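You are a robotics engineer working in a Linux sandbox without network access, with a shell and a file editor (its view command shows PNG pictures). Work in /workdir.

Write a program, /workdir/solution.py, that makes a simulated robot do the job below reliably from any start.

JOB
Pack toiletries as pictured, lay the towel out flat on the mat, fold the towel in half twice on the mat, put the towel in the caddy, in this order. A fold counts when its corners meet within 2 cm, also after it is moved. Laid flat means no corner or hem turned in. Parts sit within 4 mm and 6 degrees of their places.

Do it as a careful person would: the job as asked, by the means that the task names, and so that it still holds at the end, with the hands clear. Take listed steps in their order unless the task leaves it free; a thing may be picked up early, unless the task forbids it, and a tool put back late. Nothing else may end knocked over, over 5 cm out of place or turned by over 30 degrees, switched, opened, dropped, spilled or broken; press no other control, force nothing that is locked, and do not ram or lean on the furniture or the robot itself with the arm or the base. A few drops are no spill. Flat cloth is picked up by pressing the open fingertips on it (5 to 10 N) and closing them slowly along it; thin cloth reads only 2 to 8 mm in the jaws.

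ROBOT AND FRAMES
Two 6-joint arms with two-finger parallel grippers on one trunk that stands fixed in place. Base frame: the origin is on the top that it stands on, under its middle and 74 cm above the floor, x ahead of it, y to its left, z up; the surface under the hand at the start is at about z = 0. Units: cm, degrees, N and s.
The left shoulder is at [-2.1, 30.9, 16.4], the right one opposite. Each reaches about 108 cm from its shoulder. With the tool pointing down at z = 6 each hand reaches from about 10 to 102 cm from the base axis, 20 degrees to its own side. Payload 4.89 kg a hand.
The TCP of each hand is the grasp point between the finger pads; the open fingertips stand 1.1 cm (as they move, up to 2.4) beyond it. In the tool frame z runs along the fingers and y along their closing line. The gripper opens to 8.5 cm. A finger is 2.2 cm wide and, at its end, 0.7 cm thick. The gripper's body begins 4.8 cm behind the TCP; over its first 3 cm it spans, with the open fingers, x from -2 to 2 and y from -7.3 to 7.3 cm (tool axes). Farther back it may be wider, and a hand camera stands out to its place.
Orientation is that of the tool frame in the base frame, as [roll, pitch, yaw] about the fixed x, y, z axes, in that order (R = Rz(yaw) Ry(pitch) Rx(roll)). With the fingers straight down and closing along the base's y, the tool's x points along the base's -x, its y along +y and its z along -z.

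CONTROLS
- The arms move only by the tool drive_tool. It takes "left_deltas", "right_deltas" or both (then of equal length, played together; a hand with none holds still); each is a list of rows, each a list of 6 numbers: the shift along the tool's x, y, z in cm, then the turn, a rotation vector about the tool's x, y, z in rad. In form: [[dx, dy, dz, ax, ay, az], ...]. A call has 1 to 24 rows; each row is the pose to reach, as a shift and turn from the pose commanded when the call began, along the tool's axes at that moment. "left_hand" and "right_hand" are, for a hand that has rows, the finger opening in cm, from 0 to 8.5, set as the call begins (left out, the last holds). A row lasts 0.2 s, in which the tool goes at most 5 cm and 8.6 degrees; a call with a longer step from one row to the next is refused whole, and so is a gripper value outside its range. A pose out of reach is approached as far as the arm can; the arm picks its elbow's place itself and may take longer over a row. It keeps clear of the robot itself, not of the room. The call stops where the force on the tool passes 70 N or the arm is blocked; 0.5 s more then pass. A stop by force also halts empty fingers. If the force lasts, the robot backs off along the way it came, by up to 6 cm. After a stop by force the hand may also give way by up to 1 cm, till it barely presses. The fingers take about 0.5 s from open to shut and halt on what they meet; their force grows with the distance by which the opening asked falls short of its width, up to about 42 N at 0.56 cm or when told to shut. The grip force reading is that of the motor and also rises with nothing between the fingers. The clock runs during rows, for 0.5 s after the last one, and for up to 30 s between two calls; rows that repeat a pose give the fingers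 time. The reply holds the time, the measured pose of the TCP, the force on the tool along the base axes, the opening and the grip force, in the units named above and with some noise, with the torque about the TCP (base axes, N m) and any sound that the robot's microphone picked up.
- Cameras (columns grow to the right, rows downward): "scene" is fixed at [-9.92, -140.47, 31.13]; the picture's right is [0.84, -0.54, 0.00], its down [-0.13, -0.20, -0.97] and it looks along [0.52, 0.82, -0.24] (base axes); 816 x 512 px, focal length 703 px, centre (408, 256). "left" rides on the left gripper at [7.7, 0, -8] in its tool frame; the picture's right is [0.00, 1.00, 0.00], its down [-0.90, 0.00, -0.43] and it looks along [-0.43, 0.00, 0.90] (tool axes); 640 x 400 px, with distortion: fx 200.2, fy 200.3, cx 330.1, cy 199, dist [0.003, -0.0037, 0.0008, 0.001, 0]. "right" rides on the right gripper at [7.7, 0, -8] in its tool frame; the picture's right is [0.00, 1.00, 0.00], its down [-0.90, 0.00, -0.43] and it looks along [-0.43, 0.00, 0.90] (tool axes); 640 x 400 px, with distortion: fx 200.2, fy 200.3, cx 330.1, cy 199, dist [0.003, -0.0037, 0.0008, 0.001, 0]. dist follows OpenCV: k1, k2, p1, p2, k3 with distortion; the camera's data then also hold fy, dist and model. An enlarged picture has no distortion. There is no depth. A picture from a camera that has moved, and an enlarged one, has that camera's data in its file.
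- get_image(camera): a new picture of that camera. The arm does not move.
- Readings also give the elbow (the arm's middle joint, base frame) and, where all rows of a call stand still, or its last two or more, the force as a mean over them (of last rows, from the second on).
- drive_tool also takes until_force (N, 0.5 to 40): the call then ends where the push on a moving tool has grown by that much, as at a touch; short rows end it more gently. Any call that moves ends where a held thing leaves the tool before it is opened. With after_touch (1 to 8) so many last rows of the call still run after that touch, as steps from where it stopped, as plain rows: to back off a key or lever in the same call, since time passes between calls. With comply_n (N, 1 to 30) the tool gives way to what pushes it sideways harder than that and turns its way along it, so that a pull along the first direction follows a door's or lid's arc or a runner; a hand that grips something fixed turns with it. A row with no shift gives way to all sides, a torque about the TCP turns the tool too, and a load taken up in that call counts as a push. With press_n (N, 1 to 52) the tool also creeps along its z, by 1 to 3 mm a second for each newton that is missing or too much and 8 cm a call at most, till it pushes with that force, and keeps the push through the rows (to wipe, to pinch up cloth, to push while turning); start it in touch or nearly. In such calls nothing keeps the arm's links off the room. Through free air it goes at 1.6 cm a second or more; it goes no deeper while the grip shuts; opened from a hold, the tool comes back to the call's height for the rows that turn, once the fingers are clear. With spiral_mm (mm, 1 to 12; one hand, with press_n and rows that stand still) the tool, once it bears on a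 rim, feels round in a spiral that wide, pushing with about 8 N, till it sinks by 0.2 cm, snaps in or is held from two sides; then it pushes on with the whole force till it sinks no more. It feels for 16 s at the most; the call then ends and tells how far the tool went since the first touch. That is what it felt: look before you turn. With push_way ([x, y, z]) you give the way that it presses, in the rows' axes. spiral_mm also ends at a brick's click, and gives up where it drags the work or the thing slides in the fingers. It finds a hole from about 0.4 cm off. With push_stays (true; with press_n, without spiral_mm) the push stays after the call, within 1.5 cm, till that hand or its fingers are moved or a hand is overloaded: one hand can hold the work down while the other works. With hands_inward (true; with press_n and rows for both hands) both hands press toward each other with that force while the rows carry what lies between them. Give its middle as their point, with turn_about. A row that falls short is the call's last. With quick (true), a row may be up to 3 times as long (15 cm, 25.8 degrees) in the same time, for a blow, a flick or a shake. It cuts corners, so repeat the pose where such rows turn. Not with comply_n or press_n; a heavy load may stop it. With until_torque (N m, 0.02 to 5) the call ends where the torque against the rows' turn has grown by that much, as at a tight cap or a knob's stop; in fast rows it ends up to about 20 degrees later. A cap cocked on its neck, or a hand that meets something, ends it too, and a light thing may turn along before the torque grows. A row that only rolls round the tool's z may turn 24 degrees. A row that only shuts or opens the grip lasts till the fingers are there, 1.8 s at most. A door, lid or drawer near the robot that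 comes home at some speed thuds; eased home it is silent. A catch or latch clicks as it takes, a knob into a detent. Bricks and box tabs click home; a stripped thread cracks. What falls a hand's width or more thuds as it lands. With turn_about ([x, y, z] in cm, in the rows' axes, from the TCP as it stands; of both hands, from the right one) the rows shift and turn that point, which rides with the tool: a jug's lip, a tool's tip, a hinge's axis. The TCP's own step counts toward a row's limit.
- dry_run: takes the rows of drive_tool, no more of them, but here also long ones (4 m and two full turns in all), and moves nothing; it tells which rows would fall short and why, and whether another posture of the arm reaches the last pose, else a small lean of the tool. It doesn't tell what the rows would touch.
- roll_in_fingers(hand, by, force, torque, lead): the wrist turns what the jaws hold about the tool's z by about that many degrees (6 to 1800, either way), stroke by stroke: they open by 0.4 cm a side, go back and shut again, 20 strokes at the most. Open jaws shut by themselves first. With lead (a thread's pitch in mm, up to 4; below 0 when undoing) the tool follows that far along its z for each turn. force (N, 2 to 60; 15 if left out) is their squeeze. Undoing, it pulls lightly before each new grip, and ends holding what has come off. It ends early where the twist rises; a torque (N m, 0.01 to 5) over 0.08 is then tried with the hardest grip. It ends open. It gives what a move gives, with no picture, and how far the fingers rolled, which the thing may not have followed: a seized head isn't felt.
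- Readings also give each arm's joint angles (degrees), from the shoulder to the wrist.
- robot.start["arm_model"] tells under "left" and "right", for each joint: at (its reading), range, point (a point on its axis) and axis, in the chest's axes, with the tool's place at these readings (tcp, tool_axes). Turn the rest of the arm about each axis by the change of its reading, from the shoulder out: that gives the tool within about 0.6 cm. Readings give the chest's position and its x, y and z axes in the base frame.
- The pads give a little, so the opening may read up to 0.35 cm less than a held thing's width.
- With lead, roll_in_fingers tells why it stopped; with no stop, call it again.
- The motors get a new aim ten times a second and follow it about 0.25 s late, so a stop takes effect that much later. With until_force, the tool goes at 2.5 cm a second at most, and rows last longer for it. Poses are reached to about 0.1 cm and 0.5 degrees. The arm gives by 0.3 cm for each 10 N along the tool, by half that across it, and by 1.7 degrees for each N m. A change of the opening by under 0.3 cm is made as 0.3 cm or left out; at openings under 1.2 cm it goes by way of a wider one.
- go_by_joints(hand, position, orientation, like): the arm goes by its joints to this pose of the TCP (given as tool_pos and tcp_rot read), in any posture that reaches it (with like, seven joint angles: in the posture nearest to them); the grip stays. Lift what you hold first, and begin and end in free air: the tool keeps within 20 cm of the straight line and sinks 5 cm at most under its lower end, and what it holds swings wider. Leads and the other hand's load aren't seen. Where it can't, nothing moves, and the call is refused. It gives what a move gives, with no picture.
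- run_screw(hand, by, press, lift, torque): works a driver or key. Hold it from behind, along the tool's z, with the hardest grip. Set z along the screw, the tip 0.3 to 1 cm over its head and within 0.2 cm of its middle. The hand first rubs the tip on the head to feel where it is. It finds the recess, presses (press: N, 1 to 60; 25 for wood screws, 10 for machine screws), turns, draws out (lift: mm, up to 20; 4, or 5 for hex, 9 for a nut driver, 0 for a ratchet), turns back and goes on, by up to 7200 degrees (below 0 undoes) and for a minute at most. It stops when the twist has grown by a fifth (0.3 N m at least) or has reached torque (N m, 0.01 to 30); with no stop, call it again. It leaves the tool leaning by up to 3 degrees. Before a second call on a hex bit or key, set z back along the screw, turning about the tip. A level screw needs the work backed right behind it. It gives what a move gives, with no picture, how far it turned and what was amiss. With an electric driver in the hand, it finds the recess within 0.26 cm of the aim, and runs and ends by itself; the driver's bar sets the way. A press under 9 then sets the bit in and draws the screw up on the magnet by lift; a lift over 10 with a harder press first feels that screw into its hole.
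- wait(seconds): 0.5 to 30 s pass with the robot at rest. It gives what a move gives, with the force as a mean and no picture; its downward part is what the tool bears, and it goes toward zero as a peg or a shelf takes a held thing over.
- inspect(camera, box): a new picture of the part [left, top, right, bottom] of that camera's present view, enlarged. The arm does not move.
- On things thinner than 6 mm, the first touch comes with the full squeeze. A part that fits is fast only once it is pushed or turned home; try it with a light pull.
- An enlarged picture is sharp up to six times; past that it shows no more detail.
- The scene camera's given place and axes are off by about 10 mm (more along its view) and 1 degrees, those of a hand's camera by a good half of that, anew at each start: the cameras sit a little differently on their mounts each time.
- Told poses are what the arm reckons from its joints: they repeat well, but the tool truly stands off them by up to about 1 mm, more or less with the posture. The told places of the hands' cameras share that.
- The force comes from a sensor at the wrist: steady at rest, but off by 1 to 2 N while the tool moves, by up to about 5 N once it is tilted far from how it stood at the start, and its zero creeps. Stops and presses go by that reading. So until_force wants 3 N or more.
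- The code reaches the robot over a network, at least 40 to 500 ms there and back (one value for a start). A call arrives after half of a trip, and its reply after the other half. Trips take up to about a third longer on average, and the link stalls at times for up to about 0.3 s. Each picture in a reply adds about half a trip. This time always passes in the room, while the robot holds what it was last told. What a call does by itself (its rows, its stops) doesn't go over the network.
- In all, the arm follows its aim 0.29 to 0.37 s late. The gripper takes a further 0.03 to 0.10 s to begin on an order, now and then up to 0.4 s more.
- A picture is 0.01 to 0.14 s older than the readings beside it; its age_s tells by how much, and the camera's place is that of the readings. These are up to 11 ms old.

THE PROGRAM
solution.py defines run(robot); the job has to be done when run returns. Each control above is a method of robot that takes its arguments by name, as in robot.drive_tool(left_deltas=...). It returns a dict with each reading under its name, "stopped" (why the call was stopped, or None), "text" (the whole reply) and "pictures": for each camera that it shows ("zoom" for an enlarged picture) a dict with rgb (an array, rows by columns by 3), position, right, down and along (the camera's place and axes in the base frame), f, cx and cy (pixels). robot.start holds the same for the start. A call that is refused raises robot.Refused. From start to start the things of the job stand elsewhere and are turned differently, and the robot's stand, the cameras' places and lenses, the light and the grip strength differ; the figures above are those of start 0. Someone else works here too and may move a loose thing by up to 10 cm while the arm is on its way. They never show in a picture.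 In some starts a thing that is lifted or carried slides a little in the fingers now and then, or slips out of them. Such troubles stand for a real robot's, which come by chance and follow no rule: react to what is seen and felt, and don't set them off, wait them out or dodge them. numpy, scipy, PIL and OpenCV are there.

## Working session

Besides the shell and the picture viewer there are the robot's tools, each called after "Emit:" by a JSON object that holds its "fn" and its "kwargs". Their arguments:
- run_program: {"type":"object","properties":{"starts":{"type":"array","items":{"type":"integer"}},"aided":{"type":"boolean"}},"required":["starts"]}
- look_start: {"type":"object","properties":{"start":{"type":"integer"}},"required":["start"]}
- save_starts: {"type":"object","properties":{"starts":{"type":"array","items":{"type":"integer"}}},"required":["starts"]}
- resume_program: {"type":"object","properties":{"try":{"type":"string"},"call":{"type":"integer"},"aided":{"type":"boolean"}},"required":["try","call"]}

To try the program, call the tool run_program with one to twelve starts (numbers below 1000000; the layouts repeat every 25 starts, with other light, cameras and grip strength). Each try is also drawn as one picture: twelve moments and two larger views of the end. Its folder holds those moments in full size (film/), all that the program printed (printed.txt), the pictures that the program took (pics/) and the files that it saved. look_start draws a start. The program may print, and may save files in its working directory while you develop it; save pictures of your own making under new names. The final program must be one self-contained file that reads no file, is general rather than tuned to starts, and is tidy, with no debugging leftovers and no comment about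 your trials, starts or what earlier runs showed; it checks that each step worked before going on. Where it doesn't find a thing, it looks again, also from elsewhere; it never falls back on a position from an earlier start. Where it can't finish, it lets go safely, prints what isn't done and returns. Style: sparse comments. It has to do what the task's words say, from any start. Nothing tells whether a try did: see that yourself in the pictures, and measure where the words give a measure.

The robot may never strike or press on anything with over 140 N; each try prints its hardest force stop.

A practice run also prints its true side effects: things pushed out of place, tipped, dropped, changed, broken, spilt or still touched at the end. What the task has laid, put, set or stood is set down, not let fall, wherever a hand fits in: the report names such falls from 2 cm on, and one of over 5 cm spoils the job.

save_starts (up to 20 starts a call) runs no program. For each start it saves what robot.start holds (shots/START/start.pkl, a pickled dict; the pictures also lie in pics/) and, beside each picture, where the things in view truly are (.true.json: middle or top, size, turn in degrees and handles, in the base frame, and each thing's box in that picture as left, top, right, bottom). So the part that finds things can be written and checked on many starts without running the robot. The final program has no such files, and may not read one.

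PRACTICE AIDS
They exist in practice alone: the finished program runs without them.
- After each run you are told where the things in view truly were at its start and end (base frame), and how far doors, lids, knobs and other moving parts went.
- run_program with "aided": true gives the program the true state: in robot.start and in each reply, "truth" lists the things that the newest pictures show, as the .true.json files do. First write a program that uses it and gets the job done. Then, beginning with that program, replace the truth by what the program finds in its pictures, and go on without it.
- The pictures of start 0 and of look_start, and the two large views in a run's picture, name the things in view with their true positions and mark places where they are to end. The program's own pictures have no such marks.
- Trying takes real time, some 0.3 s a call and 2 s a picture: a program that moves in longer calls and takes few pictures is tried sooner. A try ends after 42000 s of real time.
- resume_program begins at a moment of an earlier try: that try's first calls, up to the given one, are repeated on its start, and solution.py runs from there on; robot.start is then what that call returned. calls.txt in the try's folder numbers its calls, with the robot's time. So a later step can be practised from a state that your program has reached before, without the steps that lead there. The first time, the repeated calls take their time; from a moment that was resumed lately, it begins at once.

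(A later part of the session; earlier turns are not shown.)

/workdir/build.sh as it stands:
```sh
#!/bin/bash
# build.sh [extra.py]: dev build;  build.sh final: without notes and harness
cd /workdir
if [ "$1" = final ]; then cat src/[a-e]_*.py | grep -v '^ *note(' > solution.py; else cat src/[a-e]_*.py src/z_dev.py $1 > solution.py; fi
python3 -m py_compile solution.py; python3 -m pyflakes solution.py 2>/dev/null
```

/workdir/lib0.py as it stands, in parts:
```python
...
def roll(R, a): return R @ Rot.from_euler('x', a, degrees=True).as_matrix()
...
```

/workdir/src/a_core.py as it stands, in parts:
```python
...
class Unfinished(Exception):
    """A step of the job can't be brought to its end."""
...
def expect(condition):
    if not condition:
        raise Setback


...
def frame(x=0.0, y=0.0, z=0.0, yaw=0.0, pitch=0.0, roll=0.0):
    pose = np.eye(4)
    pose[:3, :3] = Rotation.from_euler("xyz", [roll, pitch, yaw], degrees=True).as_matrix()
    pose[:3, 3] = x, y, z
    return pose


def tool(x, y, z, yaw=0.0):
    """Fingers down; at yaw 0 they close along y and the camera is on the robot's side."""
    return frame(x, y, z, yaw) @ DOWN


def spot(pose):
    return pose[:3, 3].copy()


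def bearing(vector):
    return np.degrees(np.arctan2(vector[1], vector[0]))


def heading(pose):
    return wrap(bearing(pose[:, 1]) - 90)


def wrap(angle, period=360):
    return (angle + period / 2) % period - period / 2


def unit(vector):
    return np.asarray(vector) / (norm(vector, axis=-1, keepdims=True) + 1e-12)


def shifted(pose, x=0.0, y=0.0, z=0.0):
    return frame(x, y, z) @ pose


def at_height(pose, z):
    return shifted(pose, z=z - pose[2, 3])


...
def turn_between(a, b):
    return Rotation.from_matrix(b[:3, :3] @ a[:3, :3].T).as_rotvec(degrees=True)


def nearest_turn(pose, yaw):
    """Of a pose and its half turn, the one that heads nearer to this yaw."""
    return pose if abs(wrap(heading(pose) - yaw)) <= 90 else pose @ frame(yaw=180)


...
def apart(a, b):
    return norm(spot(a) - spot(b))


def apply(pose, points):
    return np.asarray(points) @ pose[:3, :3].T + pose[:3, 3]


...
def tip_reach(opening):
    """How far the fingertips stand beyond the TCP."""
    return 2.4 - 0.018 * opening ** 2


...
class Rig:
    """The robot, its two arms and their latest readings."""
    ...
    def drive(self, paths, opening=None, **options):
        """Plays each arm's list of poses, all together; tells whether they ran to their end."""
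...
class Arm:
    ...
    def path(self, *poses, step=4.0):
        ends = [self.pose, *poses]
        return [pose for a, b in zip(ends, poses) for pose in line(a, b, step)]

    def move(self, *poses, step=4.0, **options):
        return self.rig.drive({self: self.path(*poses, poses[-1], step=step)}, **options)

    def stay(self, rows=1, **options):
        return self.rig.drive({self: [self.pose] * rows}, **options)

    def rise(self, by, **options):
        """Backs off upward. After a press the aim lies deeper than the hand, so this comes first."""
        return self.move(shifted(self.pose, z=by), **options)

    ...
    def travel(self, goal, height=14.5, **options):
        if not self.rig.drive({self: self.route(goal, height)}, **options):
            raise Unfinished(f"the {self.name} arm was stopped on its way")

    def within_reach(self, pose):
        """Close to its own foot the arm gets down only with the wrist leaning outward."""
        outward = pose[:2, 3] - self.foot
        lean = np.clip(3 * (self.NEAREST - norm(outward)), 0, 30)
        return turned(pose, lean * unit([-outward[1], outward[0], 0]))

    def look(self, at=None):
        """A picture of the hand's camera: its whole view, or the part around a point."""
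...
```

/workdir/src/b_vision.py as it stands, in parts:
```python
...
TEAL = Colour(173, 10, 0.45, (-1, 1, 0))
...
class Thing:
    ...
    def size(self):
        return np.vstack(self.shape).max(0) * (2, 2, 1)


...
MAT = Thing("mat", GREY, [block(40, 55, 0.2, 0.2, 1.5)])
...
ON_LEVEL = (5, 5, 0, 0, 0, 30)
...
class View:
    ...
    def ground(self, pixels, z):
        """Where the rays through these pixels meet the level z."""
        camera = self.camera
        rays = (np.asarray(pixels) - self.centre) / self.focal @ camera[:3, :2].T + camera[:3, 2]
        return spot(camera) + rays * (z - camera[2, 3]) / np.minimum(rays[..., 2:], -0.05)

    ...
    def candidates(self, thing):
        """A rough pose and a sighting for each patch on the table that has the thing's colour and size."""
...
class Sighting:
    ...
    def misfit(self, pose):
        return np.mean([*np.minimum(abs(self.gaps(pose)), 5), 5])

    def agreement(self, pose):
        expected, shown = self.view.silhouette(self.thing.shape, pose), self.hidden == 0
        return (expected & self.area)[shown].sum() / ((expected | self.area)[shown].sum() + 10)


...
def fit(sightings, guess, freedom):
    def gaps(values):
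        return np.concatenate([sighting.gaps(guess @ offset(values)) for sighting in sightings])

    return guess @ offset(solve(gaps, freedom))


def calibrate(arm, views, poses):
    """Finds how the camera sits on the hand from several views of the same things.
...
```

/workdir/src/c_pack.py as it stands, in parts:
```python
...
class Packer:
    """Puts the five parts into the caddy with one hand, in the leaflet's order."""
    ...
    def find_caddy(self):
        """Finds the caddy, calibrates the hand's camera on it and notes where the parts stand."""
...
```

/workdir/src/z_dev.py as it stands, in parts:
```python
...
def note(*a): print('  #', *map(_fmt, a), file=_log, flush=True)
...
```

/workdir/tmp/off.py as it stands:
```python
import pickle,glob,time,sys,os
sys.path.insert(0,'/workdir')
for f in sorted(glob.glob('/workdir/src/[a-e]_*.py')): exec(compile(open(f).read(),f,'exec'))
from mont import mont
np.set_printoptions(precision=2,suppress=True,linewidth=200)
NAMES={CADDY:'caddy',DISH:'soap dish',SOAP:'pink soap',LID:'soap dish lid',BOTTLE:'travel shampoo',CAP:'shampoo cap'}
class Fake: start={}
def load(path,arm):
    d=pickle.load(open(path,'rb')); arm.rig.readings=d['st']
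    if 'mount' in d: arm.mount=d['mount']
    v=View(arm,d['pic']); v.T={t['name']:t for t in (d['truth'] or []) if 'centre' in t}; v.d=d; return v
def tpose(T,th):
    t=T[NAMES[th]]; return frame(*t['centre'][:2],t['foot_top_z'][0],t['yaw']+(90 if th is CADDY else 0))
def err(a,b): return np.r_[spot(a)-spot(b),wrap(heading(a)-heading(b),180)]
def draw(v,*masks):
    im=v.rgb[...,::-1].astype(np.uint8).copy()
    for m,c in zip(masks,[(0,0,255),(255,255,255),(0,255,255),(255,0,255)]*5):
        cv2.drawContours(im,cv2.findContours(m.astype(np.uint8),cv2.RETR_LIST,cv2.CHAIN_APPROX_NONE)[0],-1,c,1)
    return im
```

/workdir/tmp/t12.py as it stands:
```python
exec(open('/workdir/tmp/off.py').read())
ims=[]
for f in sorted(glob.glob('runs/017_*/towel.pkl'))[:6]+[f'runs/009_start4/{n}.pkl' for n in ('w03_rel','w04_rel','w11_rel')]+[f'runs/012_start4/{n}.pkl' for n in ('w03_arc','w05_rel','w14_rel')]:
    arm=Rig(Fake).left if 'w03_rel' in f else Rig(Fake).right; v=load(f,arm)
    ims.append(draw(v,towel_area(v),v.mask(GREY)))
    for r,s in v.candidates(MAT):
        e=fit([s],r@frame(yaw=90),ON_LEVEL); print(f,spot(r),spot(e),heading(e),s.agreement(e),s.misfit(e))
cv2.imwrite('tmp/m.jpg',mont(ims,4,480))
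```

View /workdir/tmp/m.jpg

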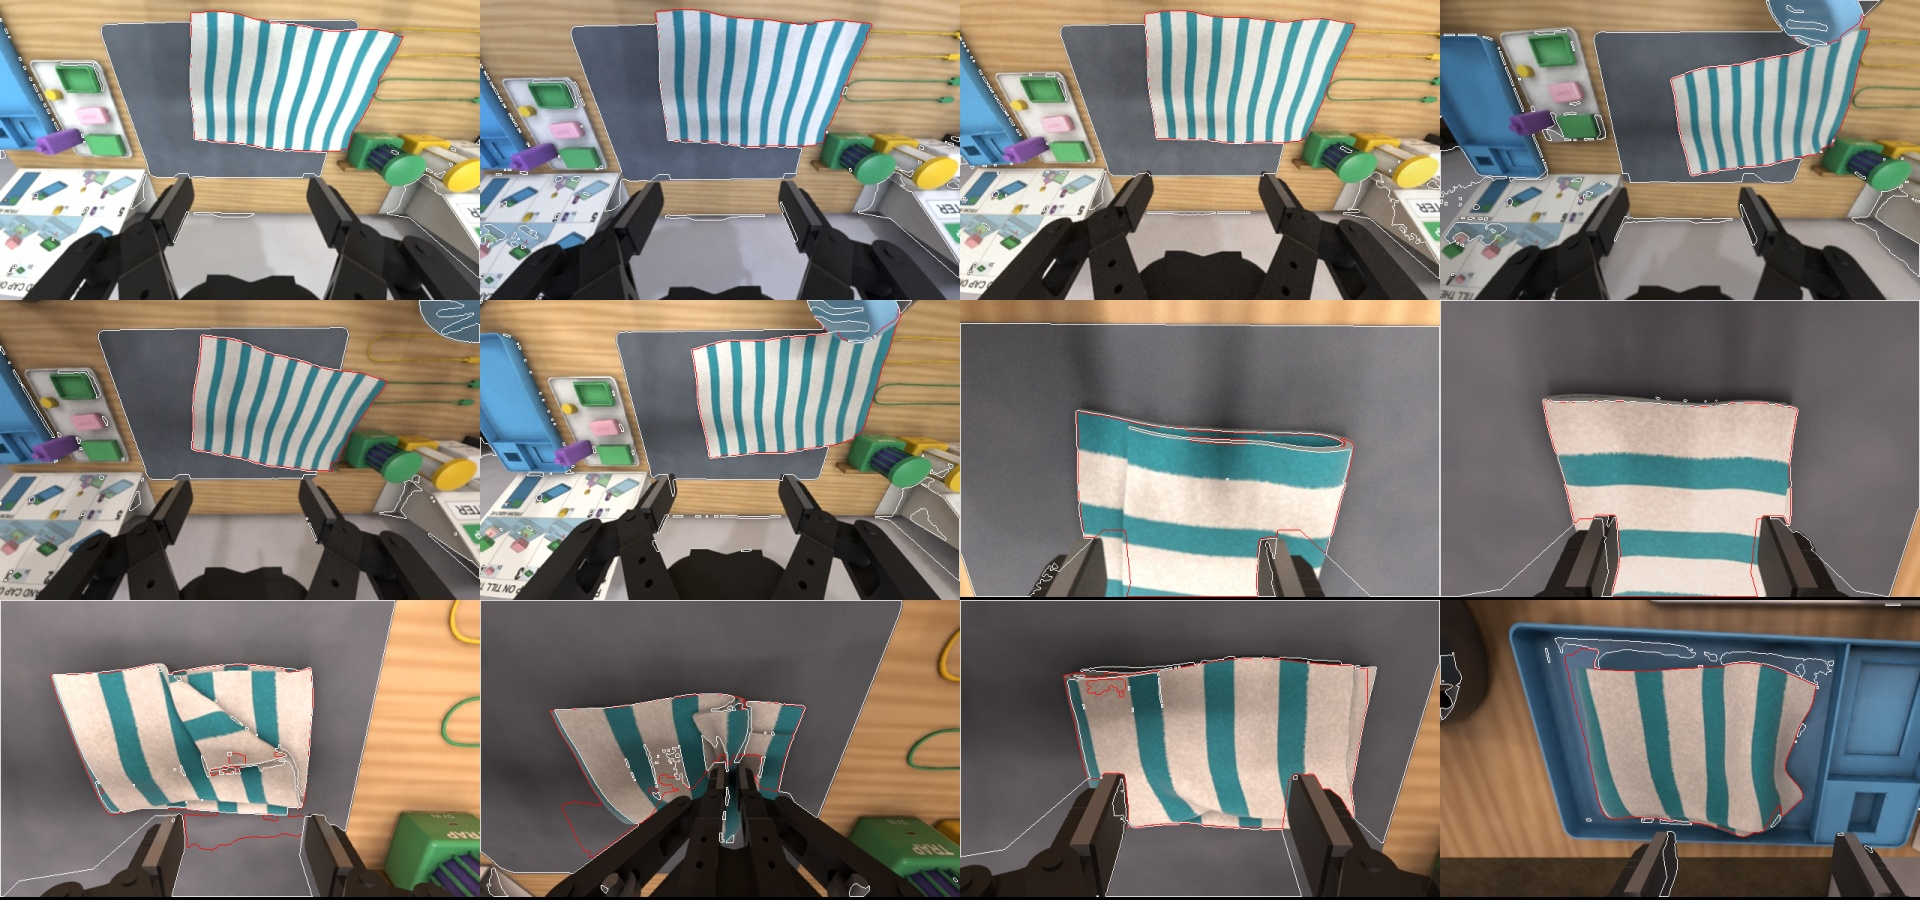

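```bash
cd /workdir && cat > src/d_towel.py <<'E'
# ---------------------------------------------------------------- the towel

def towel_area(view):
    """The patch of teal stripes and of the white between them, which is warmer than the mat."""
    teal = view.mask(TEAL)
    beside = cv2.dilate(teal, np.ones((9, 9))) > 0
    whiteness = view.log @ np.float32([3, 1, -3])
    least = np.percentile(np.append(whiteness[beside & view.neutral], 9), 70) - 0.65
    white = view.neutral & (cv2.GaussianBlur(whiteness, (0, 0), 0.8) > least)
    blend = beside & (abs(wrap(view.hue - TEAL.hue)) < 12) & (view.log[..., 1] > least - 0.2)
    mask = cv2.morphologyEx(teal | (white | blend) & (view.hand == 0), cv2.MORPH_CLOSE, np.ones((7, 7)))
    count, labels = cv2.connectedComponents(cv2.morphologyEx(mask, cv2.MORPH_OPEN, np.ones((3, 3))))
    shares = np.bincount(labels[teal > 0], minlength=count + 1)[1:]
    return (labels == 1 + np.argmax(shares)).astype(np.uint8)


class Rim:
    """The towel's outline in one picture, with a frame in its middle whose x points away from the robot."""

    def __init__(self, view, level):
        self.view, self.level = view, level
        contours, _ = cv2.findContours(towel_area(view), cv2.RETR_EXTERNAL, cv2.CHAIN_APPROX_NONE)
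        expect(contours and len(contours[0]) > 100)
        self.points = view.ground(contours[0][:, 0], level) * (1, 1, 0)
        flat = self.points[:, :2].astype(np.float32)
        (x, y), _, yaw = cv2.minAreaRect(flat)
        self.pose = frame(x, y, 0, wrap(yaw, 90))
        self.size = np.ptp(apply(inv(self.pose), self.points), axis=0)[:2]
        self.area = cv2.contourArea(flat)

    def corner(self, ahead, left):
        return self.points[np.argmax(self.points @ self.pose[:3, :2] @ (ahead, left))]


def trailed(pose, anchor, shift):
    """Where the flat towel ends when one of its points is drawn along the table."""
    step = shift / 8
    for _ in range(8):
        lever = anchor - spot(pose)
        turn = np.degrees(np.cross(lever, step)[2] / (13.8 ** 2 + lever @ lever))
        pose, anchor = frame(*anchor + step, turn) @ frame(*-anchor) @ pose, anchor + step
    return pose


def arc(start, end, height):
    return [shifted(start, *(spot(end) - spot(start)) * (1 - np.cos(angle)) / 2 + (0, 0, height * np.sin(angle)))
            for angle in np.linspace(0, np.pi, 21)[1:]]


class Folder:
    """Lays the towel on the mat, folds it twice and puts it in the caddy."""

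    FLAT, ONCE, TWICE = (27.5, 44.0), (13.5, 44.0), (13.5, 21.5)

    def __init__(self, rig, packer):
        self.rig, self.packer = rig, packer
        self.mat = self.near = self.far = None

    def park(self, arm):
        y = self.mat[1, 3]
        arm.travel(tool(36, max(y + 50, 45), 32) if arm.side > 0 else tool(40, min(y - 45, -45), 28), 26)

    def find_mat(self):
        """Finds the mat with the right hand's camera and calibrates the left hand's camera on it."""
        left, right = self.rig.left, self.rig.right
        for y in (min(self.packer.caddy[1, 3] + 55, 5), -30, 0, -55):
            right.travel(tool(40, y, 32), 22, opening=8.5)
            for rough, sighting in right.look().candidates(MAT):
                pose = fit([sighting], nearest_turn(rough @ frame(yaw=90), 0), ON_LEVEL)
                if sighting.agreement(pose) > 0.3 and sighting.misfit(pose) < 3.8:
                    self.mat = pose
            if self.mat is not None:
                break
        else:
            raise Unfinished("the mat was not found")
        y = self.mat[1, 3]
        note("mat", self.mat)
        self.park(right)
        views = []
        for pose in (tool(42, y + 20, 16, -90), tool(41, y - 12, 24), tool(42, y - 12, 22, 70)):
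            left.travel(pose, 26)
            views.append(left.look())
        found, gap = calibrate(left, views, {MAT: self.mat})
        note("left calibrated", gap, found[MAT], spot(left.mount), turn_between(np.eye(4), left.mount))
        self.near, self.far = (left, right) if y > 2 else (right, left)

    def overview(self, level):
        self.park(self.far)
        self.near.travel(tool(40, self.mat[1, 3] + 4, 30), 22, opening=8.5)
        rim = Rim(self.near.look(), level)
        note("rim", rim.pose, rim.size, rim.area, np.array([rim.corner(*c)[:2] for c in ((-1, 1), (-1, -1), (1, -1), (1, 1))]))
        return rim

    def pinch(self, arm, pose, opening, level=0.4):
        """Presses the open fingertips on the cloth and closes them along it; returns the thickness held."""
        touch = at_height(pose, level + tip_reach(opening))
        arm.move(shifted(touch, z=1.3), step=2, opening=opening)
        arm.move(shifted(touch, z=-1.5), step=0.4, until_force=4)
        arm.stay(2, opening=0, press_n=7)
        return arm.opening

    def lay_flat(self):
        goal = self.mat @ frame(1)
        for _ in range(5):
            rim = self.overview(0.45)
            if apart(rim.pose, goal) < 2 and abs(heading(rim.pose) - heading(goal)) < 4:
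                return rim
            self.draw(rim, goal)
        raise Unfinished("the towel could not be laid flat on the mat")

    def draw(self, rim, goal):
        """Draws the towel toward the goal by the point of its hem from which it trails best."""
        corners = [rim.corner(*corner) for corner in ((-1, 1), (-1, -1), (1, -1), (1, 1))]
        plans = []
        for a, b in zip(corners, np.roll(corners, -1, 0)):
            inward = np.cross((0, 0, 1), unit(b - a))
            for share in np.linspace(0.1, 0.9, 9):
                hem = rim.points[np.argmin(norm(rim.points - (a + share * (b - a)), axis=1))]
                anchor, shift = hem + 3.2 * inward, spot(goal) - spot(rim.pose)
                for _ in range(4):
                    end = trailed(rim.pose, anchor, shift)
                    shift = shift + spot(goal) - spot(end)
                askew = abs(wrap(bearing(shift) - bearing(anchor - spot(rim.pose))))
                cost = abs(heading(end) - heading(goal)) + 2 * apart(end, goal) + (askew / 30) ** 2
                cost += max(0, Arm.NEAREST - min(norm((point[:2] - self.near.foot)) for point in (hem, anchor + shift)))
                plans.append((cost, hem + 0.7 * inward, anchor + shift, bearing(inward) - 90, end))
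        cost, start, end, yaw, expected = min(plans, key=lambda plan: plan[0])
        note("draw", cost, start, end, expected)
        arm = self.near
        pose = nearest_turn(tool(*start[:2], 8, yaw), 20 * arm.side)
        arm.travel(pose, 8, opening=5)
        if self.pinch(arm, pose, 5) > 0.1:
            arm.rise(0.9)
            arm.move(shifted(arm.pose, *end - start), step=1.5)
        arm.stay(opening=4)
        arm.rise(8)

    def first_fold(self, rim):
        """Both hands bring the far corners onto the near ones, guided by where the crease forms."""
        rig, arms = self.rig, (self.rig.left, self.rig.right)
        ahead, left = rim.pose[:3, 0], rim.pose[:3, 1]
        inset, opening, short, low = VAR.get("f1", (0.7, 5, 6.5, 4.2))
        for arm in (self.near, self.far):
            point = rim.corner(1, arm.side) - inset * ahead - 2.5 * arm.side * left
            arm.travel(tool(*point[:2], 7, heading(rim.pose) - 90 * arm.side), 24, opening=opening)
        for arm in arms:
            self.pinch(arm, arm.pose, opening)
        for arm in arms:
            arm.rise(0.6)
        ends = {arm: rim.corner(-1, arm.side) + (short + opening / 2) * ahead - (2.5 * arm.side + 0.9) * left for arm in arms}
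        expect(rig.drive({arm: arc(arm.pose, frame(*ends[arm][:2], low), 7) for arm in arms}))
        for _ in range(3):
            pulls = {}
            for arm in arms:
                view = arm.look()
                corner, crease = Rim(view, 0.4).corner(-1, arm.side), Rim(view, 1.0).corner(1, arm.side)
                excess = (crease - corner) @ ahead - self.ONCE[0]
                askew = (corner - spot(arm.pose)) @ left - 2.5 * arm.side - 0.9
                pulls[arm] = askew * left - np.clip(2 * excess, 0, 5) * ahead
                note("crease", arm.name, corner, crease, excess, askew)
            if max(map(norm, pulls.values())) < 0.4:
                break
            rig.drive({arm: arm.path(shifted(arm.pose, *pulls[arm]), step=0.6) for arm in arms})
        rig.drive({arm: [arm.pose] for arm in arms}, opening=5)
        rig.drive({arm: arm.path(arm.within_reach(shifted(arm.pose, *-VAR.get("sweep1", 6) * ahead)), step=1) for arm in arms})
        rig.drive({arm: arm.path(shifted(arm.pose, z=5), shifted(arm.pose, x=10, z=9), step=2.5) for arm in arms})
        for arm in arms:
            arm.look()

    def second_fold(self, rim):
        """One hand brings the left end onto the right one."""
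        arm = self.near
        ahead, left = rim.pose[:3, 0], rim.pose[:3, 1]
        inset, opening, short, low, dx = VAR.get("f2", (4.0, 5, 9, 5.4, 5.5))
        point = rim.corner(-1, 1) + dx * ahead - inset * left
        arm.travel(tool(*point[:2], 8, heading(rim.pose)), 8, opening=opening)
        self.pinch(arm, arm.pose, opening, 0.8)
        arm.rise(0.6)
        end = rim.corner(-1, -1) + dx * ahead + (short + opening / 2) * left
        expect(self.rig.drive({arm: arc(arm.pose, frame(*end[:2], low), 9)}))
        for _ in range(3):
            view = arm.look()
            corner, crease = Rim(view, 0.6).corner(-1, -1), Rim(view, 1.3).corner(-1, 1)
            excess = (crease - corner) @ left - self.TWICE[1] - 0.9
            askew = (corner - spot(arm.pose)) @ ahead + dx
            pull = askew * ahead - np.clip(2 * excess, 0, 6) * left
            note("crease", corner, crease, excess, askew)
            if norm(pull) < 0.4:
                break
            arm.move(shifted(arm.pose, *pull), step=0.6)
        arm.stay(opening=6)
        arm.move(shifted(arm.pose, *-8 * left), step=1)
        arm.rise(8)

    def stow(self, rim):
        arm = self.rig.right
        self.park(self.rig.left)
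        ahead, left = rim.pose[:3, 0], rim.pose[:3, 1]
        way, inset, opening = VAR.get("stow", ("across", 9, 7))
        caddy = self.packer.caddy
        if way == "across":
            point = spot(rim.pose) + (inset - rim.size[1] / 2) * left
            arm.travel(tool(*point[:2], 9, heading(rim.pose) - 90), 22, opening=opening)
            self.pinch(arm, arm.pose, opening, 1.4)
            arm.rise(0.6)
            arm.rise(14, step=1.5)
            arm.look()
            at = lambda x, z: caddy @ tool(-4.7 + 11 - inset + x, 0, z, 0)
            arm.travel(at(-3, 20), 20)
            SCENE(arm)
            arm.move(at(-3, 15), at(1, 7), step=1)
            SCENE(arm)
            arm.move(at(0, 4.8), step=1)
        else:
            point = spot(rim.pose) + (inset - rim.size[1] / 2) * left - ahead
            arm.travel(tool(*point[:2], 9, heading(rim.pose)), 22, opening=opening)
            self.pinch(arm, arm.pose, opening, 1.4)
            arm.rise(0.6)
            start = arm.pose
            arm.move(shifted(start, *left + (0, 0, 4)), shifted(start, *12 * left + (0, 0, 21)), step=2.5)
            at = lambda x, z, lean=0: caddy @ frame(x - 2, -1, z, 0, lean) @ tool(0, 0, 0, 90)
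            arm.travel(at(-7, 25, 40), 25)
            SCENE(arm)
            arm.move(at(-9, 19, 40), at(-6, 14, 40), at(3, 7.5, 10), at(0, 4.8), step=1.5)
        SCENE(arm)
        arm.stay(3, press_n=6)
        arm.stay(3, opening=8.5, press_n=6)
        arm.rise(10)
        arm.travel(caddy @ tool(0, -6, 16, -90))
        arm.look()


E
python3 - <<'E'
import pickle,glob
T={}
for f in glob.glob('/workdir/shots/*/start.pkl'):
    d=pickle.load(open(f,'rb')); T[int(f.split('/')[-2])]=list(d['right_tool_pos'])+list(d['left_tool_pos'])
open('/workdir/tmp/ids.py','w').write('''
_IDS = %r
def start_id(robot):
    p = np.r_[robot.start['right_tool_pos'], robot.start['left_tool_pos']]
    return min(_IDS, key=lambda k: norm(p - _IDS[k]))
def SCENE(arm, size=22):
    p = SPY.start['pictures']['scene'] if SPY.start.get('pictures', {}).get('scene') else SPY.get_image(camera='scene')['pictures']['scene']
    d = spot(arm.pose) * (1, 1, .5) - p['position']; z = d @ p['along']
    u, v = p['cx'] + p['f'] * (d @ p['right']) / z, p['cy'] + p['f'] * (d @ p['down']) / z
    H, W = p['rgb'].shape[:2]; w = min(W / 2, size * p['f'] / z); h = w * H / W
    u = np.clip(u, w, W - w); v = np.clip(v, h, H - h)
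    r = SPY.inspect(camera='scene', box=[int(u - w), int(v - h), int(u + w), int(v + h)])
    pickle.dump(dict(pic=r['pictures']['zoom']), open(f'w{SPY.n:03d}_scene.pkl', 'wb'))
''' % T)
E
cat > tmp/x2.py <<'E'
VAR = {}
def dev_run(robot):
    k = start_id(robot); i = [0, 2, 3, 6, 8, 9, 12, 14, 16, 19, 22, 23].index(k)
    VAR['f1'] = [(0.7, 5, 6.5, 4.2), (2.6, 4, 7, 4.2)][i % 2]
    VAR['stow'] = [('across', 9, 7), ('across', 6, 7), ('along', 5, 7)][i % 3]
    note('start', k, VAR)
    rig = Rig(robot)
    rig.drive({arm: arm.path(tool(*arm.pose[:2, 3], 38)) for arm in (rig.left, rig.right)})
    rig.left.travel(tool(36, 55, 40))
    P = Packer(rig.right); P.find_caddy()
    F = Folder(rig, P); F.find_mat()
    rim = F.lay_flat(); note('STAGE flat')
    F.first_fold(rim); rim = F.overview(0.7); note('STAGE once')
    F.second_fold(rim); rim = F.overview(1.2); note('STAGE twice')
    F.stow(rim); note('STAGE stowed')
E
./build.sh "tmp/ids.py tmp/x2.py"; OMP_NUM_THREADS=1 python3 tmp/t12.py >/dev/null
```

```text
(no output)
```

View /workdir/tmp/m.jpg

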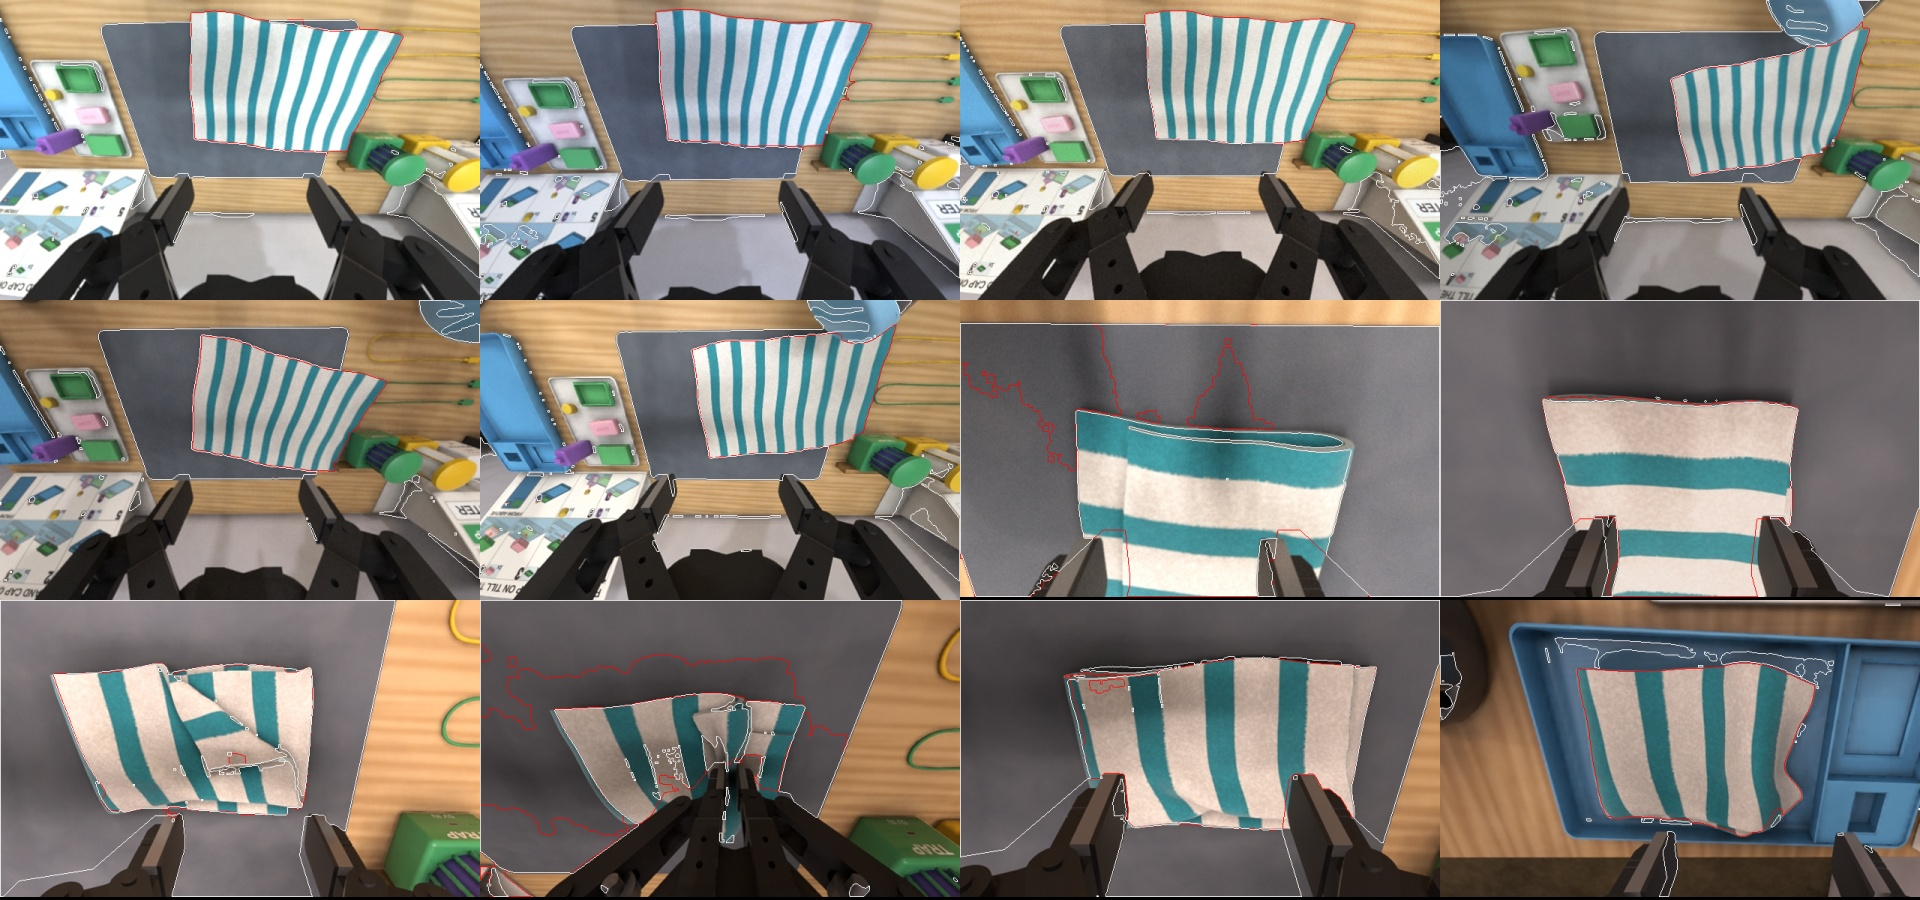

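```bash
cd /workdir && python3 - <<'E'
p='src/d_towel.py'; s=open(p).read()
a=s.index('    beside = '); b=s.index('    count, labels')
s=s[:a]+'''    away = cv2.distanceTransform(1 - teal, cv2.DIST_L2, 3)
    whiteness = cv2.GaussianBlur(view.log @ np.float32([2, 1, -2]), (0, 0), 0.8)
    plain = view.neutral & (view.hand == 0) & (away > 3)
    expect((plain & (away < 12)).sum() > 100)
    bright, dark = np.percentile(whiteness[plain & (away < 12)], 85), np.percentile(whiteness[plain & (away < 70)], 35)
    white = view.neutral & (whiteness > min(bright - 0.4, 0.45 * bright + 0.55 * dark))
    blend = (away < 5) & (abs(wrap(view.hue - TEAL.hue)) < 14) & (view.saturation > 0.28)
    mask = cv2.morphologyEx(teal | (white | blend) & (view.hand == 0), cv2.MORPH_CLOSE, np.ones((7, 7)))
'''+s[b:]
open(p,'w').write(s)
E
./build.sh "tmp/ids.py tmp/x2.py"; OMP_NUM_THREADS=1 python3 tmp/t12.py >/dev/null; python3 -c "
import cv2; m=cv2.imread('/workdir/tmp/m.jpg'); cv2.imwrite('/workdir/tmp/m.jpg',m[300:])"
```

```text
(no output)
```

View /workdir/tmp/m.jpg

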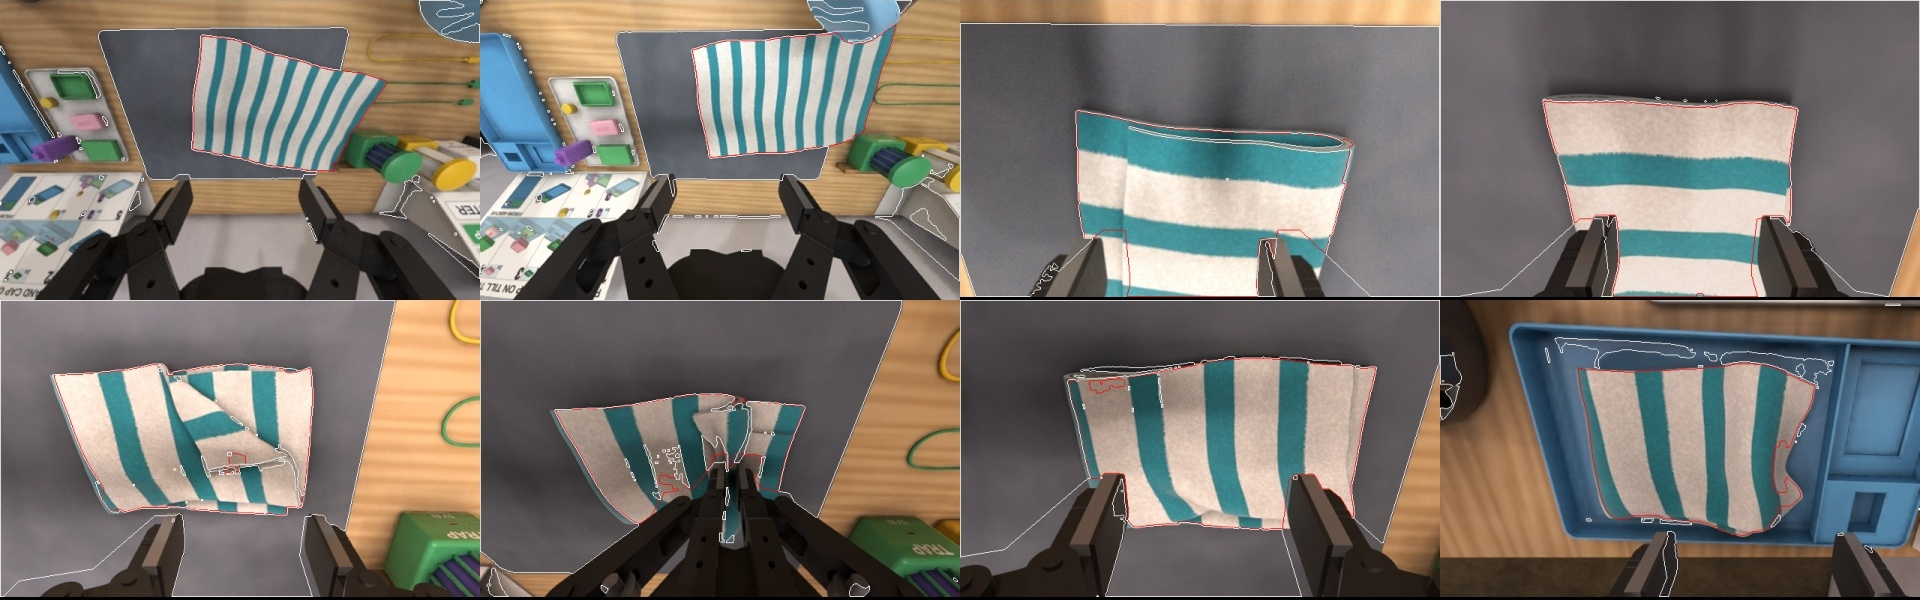

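```bash
cd /workdir && cat build.sh && cat src/a_core.py
```

```text
#!/bin/bash
# build.sh [extra.py]: dev build;  build.sh final: without notes and harness
cd /workdir
if [ "$1" = final ]; then cat src/[a-e]_*.py | grep -v '^ *note(' > solution.py; else cat src/[a-e]_*.py src/z_dev.py $1 > solution.py; fi
python3 -m py_compile solution.py; python3 -m pyflakes solution.py 2>/dev/null
"""Packs the toiletries, lays the towel on the mat, folds it twice and puts it in the caddy.

Lengths are in cm and angles in degrees. A pose is a 4 x 4 matrix in the base frame.
"""
from dataclasses import dataclass

import cv2
import numpy as np
from numpy.linalg import inv, norm
from scipy.ndimage import gaussian_filter1d, map_coordinates
from scipy.spatial import ConvexHull
from scipy.spatial.transform import Rotation


class Unfinished(Exception):
    """A step of the job can't be brought to its end."""


class Setback(Exception):
    """One attempt at a step went wrong; the step may be tried again."""


def expect(condition):
    if not condition:
        raise Setback


# ---------------------------------------------------------------- geometry

DOWN = np.diag([-1.0, 1.0, -1.0, 1.0])
CAMERA_OFFSET = 7.7


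def frame(x=0.0, y=0.0, z=0.0, yaw=0.0, pitch=0.0, roll=0.0):
    pose = np.eye(4)
    pose[:3, :3] = Rotation.from_euler("xyz", [roll, pitch, yaw], degrees=True).as_matrix()
    pose[:3, 3] = x, y, z
    return pose


def tool(x, y, z, yaw=0.0):
    """Fingers down; at yaw 0 they close along y and the camera is on the robot's side."""
    return frame(x, y, z, yaw) @ DOWN


def spot(pose):
    return pose[:3, 3].copy()


def bearing(vector):
    return np.degrees(np.arctan2(vector[1], vector[0]))


def heading(pose):
    return wrap(bearing(pose[:, 1]) - 90)


def wrap(angle, period=360):
    return (angle + period / 2) % period - period / 2


def unit(vector):
    return np.asarray(vector) / (norm(vector, axis=-1, keepdims=True) + 1e-12)


def shifted(pose, x=0.0, y=0.0, z=0.0):
    return frame(x, y, z) @ pose


def at_height(pose, z):
    return shifted(pose, z=z - pose[2, 3])


def turned(pose, turn):
    """The pose turned in its place by a rotation vector in base axes."""
    pose = pose.copy()
    pose[:3, :3] = Rotation.from_rotvec(turn, degrees=True).as_matrix() @ pose[:3, :3]
    return pose


def offset(values):
    return turned(frame(*values[:3]), values[3:6])


def turn_between(a, b):
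    return Rotation.from_matrix(b[:3, :3] @ a[:3, :3].T).as_rotvec(degrees=True)


def nearest_turn(pose, yaw):
    """Of a pose and its half turn, the one that heads nearer to this yaw."""
    return pose if abs(wrap(heading(pose) - yaw)) <= 90 else pose @ frame(yaw=180)


def tilt(pose):
    return np.degrees(np.arccos(np.clip(pose[2, 2], -1, 1)))


def apart(a, b):
    return norm(spot(a) - spot(b))


def apply(pose, points):
    return np.asarray(points) @ pose[:3, :3].T + pose[:3, 3]


def line(a, b, step=4.0):
    shift, turn = spot(b) - spot(a), turn_between(a, b)
    rows = int(max(norm(shift) / step, norm(turn) / 7.5)) + 1
    return [turned(shifted(a, *shift * k), turn * k) for k in np.arange(1, rows + 1) / rows]


def block(length, width, bottom, top, corner=0.0, edge=0.0):
    """Points that span a box with rounded upright corners and rounded level edges."""
    points = []
    for lean in np.radians([0, 30, 60, 90] if edge else [0]):
        radius, inset = corner - edge * (1 - np.cos(lean)), edge * (1 - np.sin(lean))
        for angle in np.radians(np.arange(0, 91, 15) if corner else [0]):
            x = length / 2 - corner + radius * np.cos(angle)
            y = width / 2 - corner + radius * np.sin(angle)
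            points += [(i * x, j * y, z) for i in (-1, 1) for j in (-1, 1)
                       for z in (bottom + inset, top - inset)]
    return np.array(points)


def tip_reach(opening):
    """How far the fingertips stand beyond the TCP."""
    return 2.4 - 0.018 * opening ** 2


def hand_shape(opening):
    """Convex pieces of the gripper in the tool frame."""
    tip, inner = tip_reach(opening), opening / 2
    pad = [(x, y, z) for x in (-1.1, 1.1)
           for y, z in ((inner, tip), (inner + 0.7, tip), (inner, tip - 3.8), (inner + 2, tip - 3.8))]
    link = [(x, y, z) for x in (-1.9, 1.9)
            for y, z in ((inner + 0.3, tip - 3.8), (inner + 3, tip - 4.5), (inner + 3, -7.5), (0, -7))]
    palm = block(7.5, 7.5, -15, -6.5, 3.7)
    return [np.array(piece) * (1, side, 1) for piece in (pad, link) for side in (-1, 1)] + [
        np.vstack([palm, block(4, 6, -5, -4.8)])]


# ---------------------------------------------------------------- motion

class Rig:
    """The robot, its two arms and their latest readings."""

    def __init__(self, robot):
        self.robot = robot
        self.readings = dict(robot.start)
        self.left, self.right = Arm(self, "left", 1), Arm(self, "right", -1)
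        self.clicks = 0

    def drive(self, paths, opening=None, **options):
        """Plays each arm's list of poses, all together; tells whether they ran to their end."""
        rows = max(map(len, paths.values()))
        paths = {arm: [arm.pose] + path + path[-1:] * (rows - len(path)) for arm, path in paths.items()}
        for first in range(0, rows, 24):
            call = dict(options)
            for arm, path in paths.items():
                steps = inv(path[first]) @ np.array(path[first + 1:first + 25])
                turns = Rotation.from_matrix(steps[:, :3, :3]).as_rotvec()
                call[f"{arm.name}_deltas"] = np.hstack([steps[:, :3, 3], turns]).round(5).tolist()
                if opening is not None and first == 0:
                    call[f"{arm.name}_hand"] = float(opening)
            self.readings = self.robot.drive_tool(**call)
            self.clicks += "snap" in str(self.readings.get("heard"))
            if self.readings["stopped"]:
                return False
        return True


class Arm:
    NEAREST = 26.0

    def __init__(self, rig, name, side):
        self.rig, self.name, self.side = rig, name, side
        self.foot = np.array([6.0, 42.0 * side])
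        self.mount = np.eye(4)

    def reading(self, key):
        return self.rig.readings[f"{self.name}_{key}"]

    @property
    def pose(self):
        return frame(*self.reading("tool_pos"), *self.reading("tcp_rot")[::-1])

    @property
    def opening(self):
        return self.reading("opening")

    def path(self, *poses, step=4.0):
        ends = [self.pose, *poses]
        return [pose for a, b in zip(ends, poses) for pose in line(a, b, step)]

    def move(self, *poses, step=4.0, **options):
        return self.rig.drive({self: self.path(*poses, poses[-1], step=step)}, **options)

    def stay(self, rows=1, **options):
        return self.rig.drive({self: [self.pose] * rows}, **options)

    def rise(self, by, **options):
        """Backs off upward. After a press the aim lies deeper than the hand, so this comes first."""
        return self.move(shifted(self.pose, z=by), **options)

    def route(self, goal, height):
        """A path up to a free height, around the arm's own foot and down to the goal."""
        start = self.pose
        ends = [at_height(pose, max(height, pose[2, 3])) for pose in (start, goal)]
        keep = min(29, *(norm(pose[:2, 3] - self.foot) for pose in ends))
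        middle = []
        for pose in line(*ends, 3.8):
            outward = pose[:2, 3] - self.foot
            middle.append(shifted(pose, *unit(outward) * max(0, keep - norm(outward))))
        return self.path(ends[0], *middle, goal, step=4.6) + [goal]

    def travel(self, goal, height=14.5, **options):
        if not self.rig.drive({self: self.route(goal, height)}, **options):
            raise Unfinished(f"the {self.name} arm was stopped on its way")

    def within_reach(self, pose):
        """Close to its own foot the arm gets down only with the wrist leaning outward."""
        outward = pose[:2, 3] - self.foot
        lean = np.clip(3 * (self.NEAREST - norm(outward)), 0, 30)
        return turned(pose, lean * unit([-outward[1], outward[0], 0]))

    def look(self, at=None):
        """A picture of the hand's camera: its whole view, or the part around a point."""
        box = [0, 0, 640, 400]
        if at is not None:
            x, y, z = apply(inv(self.pose @ frame(CAMERA_OFFSET, 0, -8, pitch=-25.6)), at)
            left = int(np.clip(110 + 200 * y / z, 0, 200))
            top = int(np.clip(62 - 200 * x / z, 0, 125))
            box = [left, top, left + 440, top + 275]
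        return View(self, self.rig.robot.inspect(camera=self.name, box=box)["pictures"]["zoom"])
```

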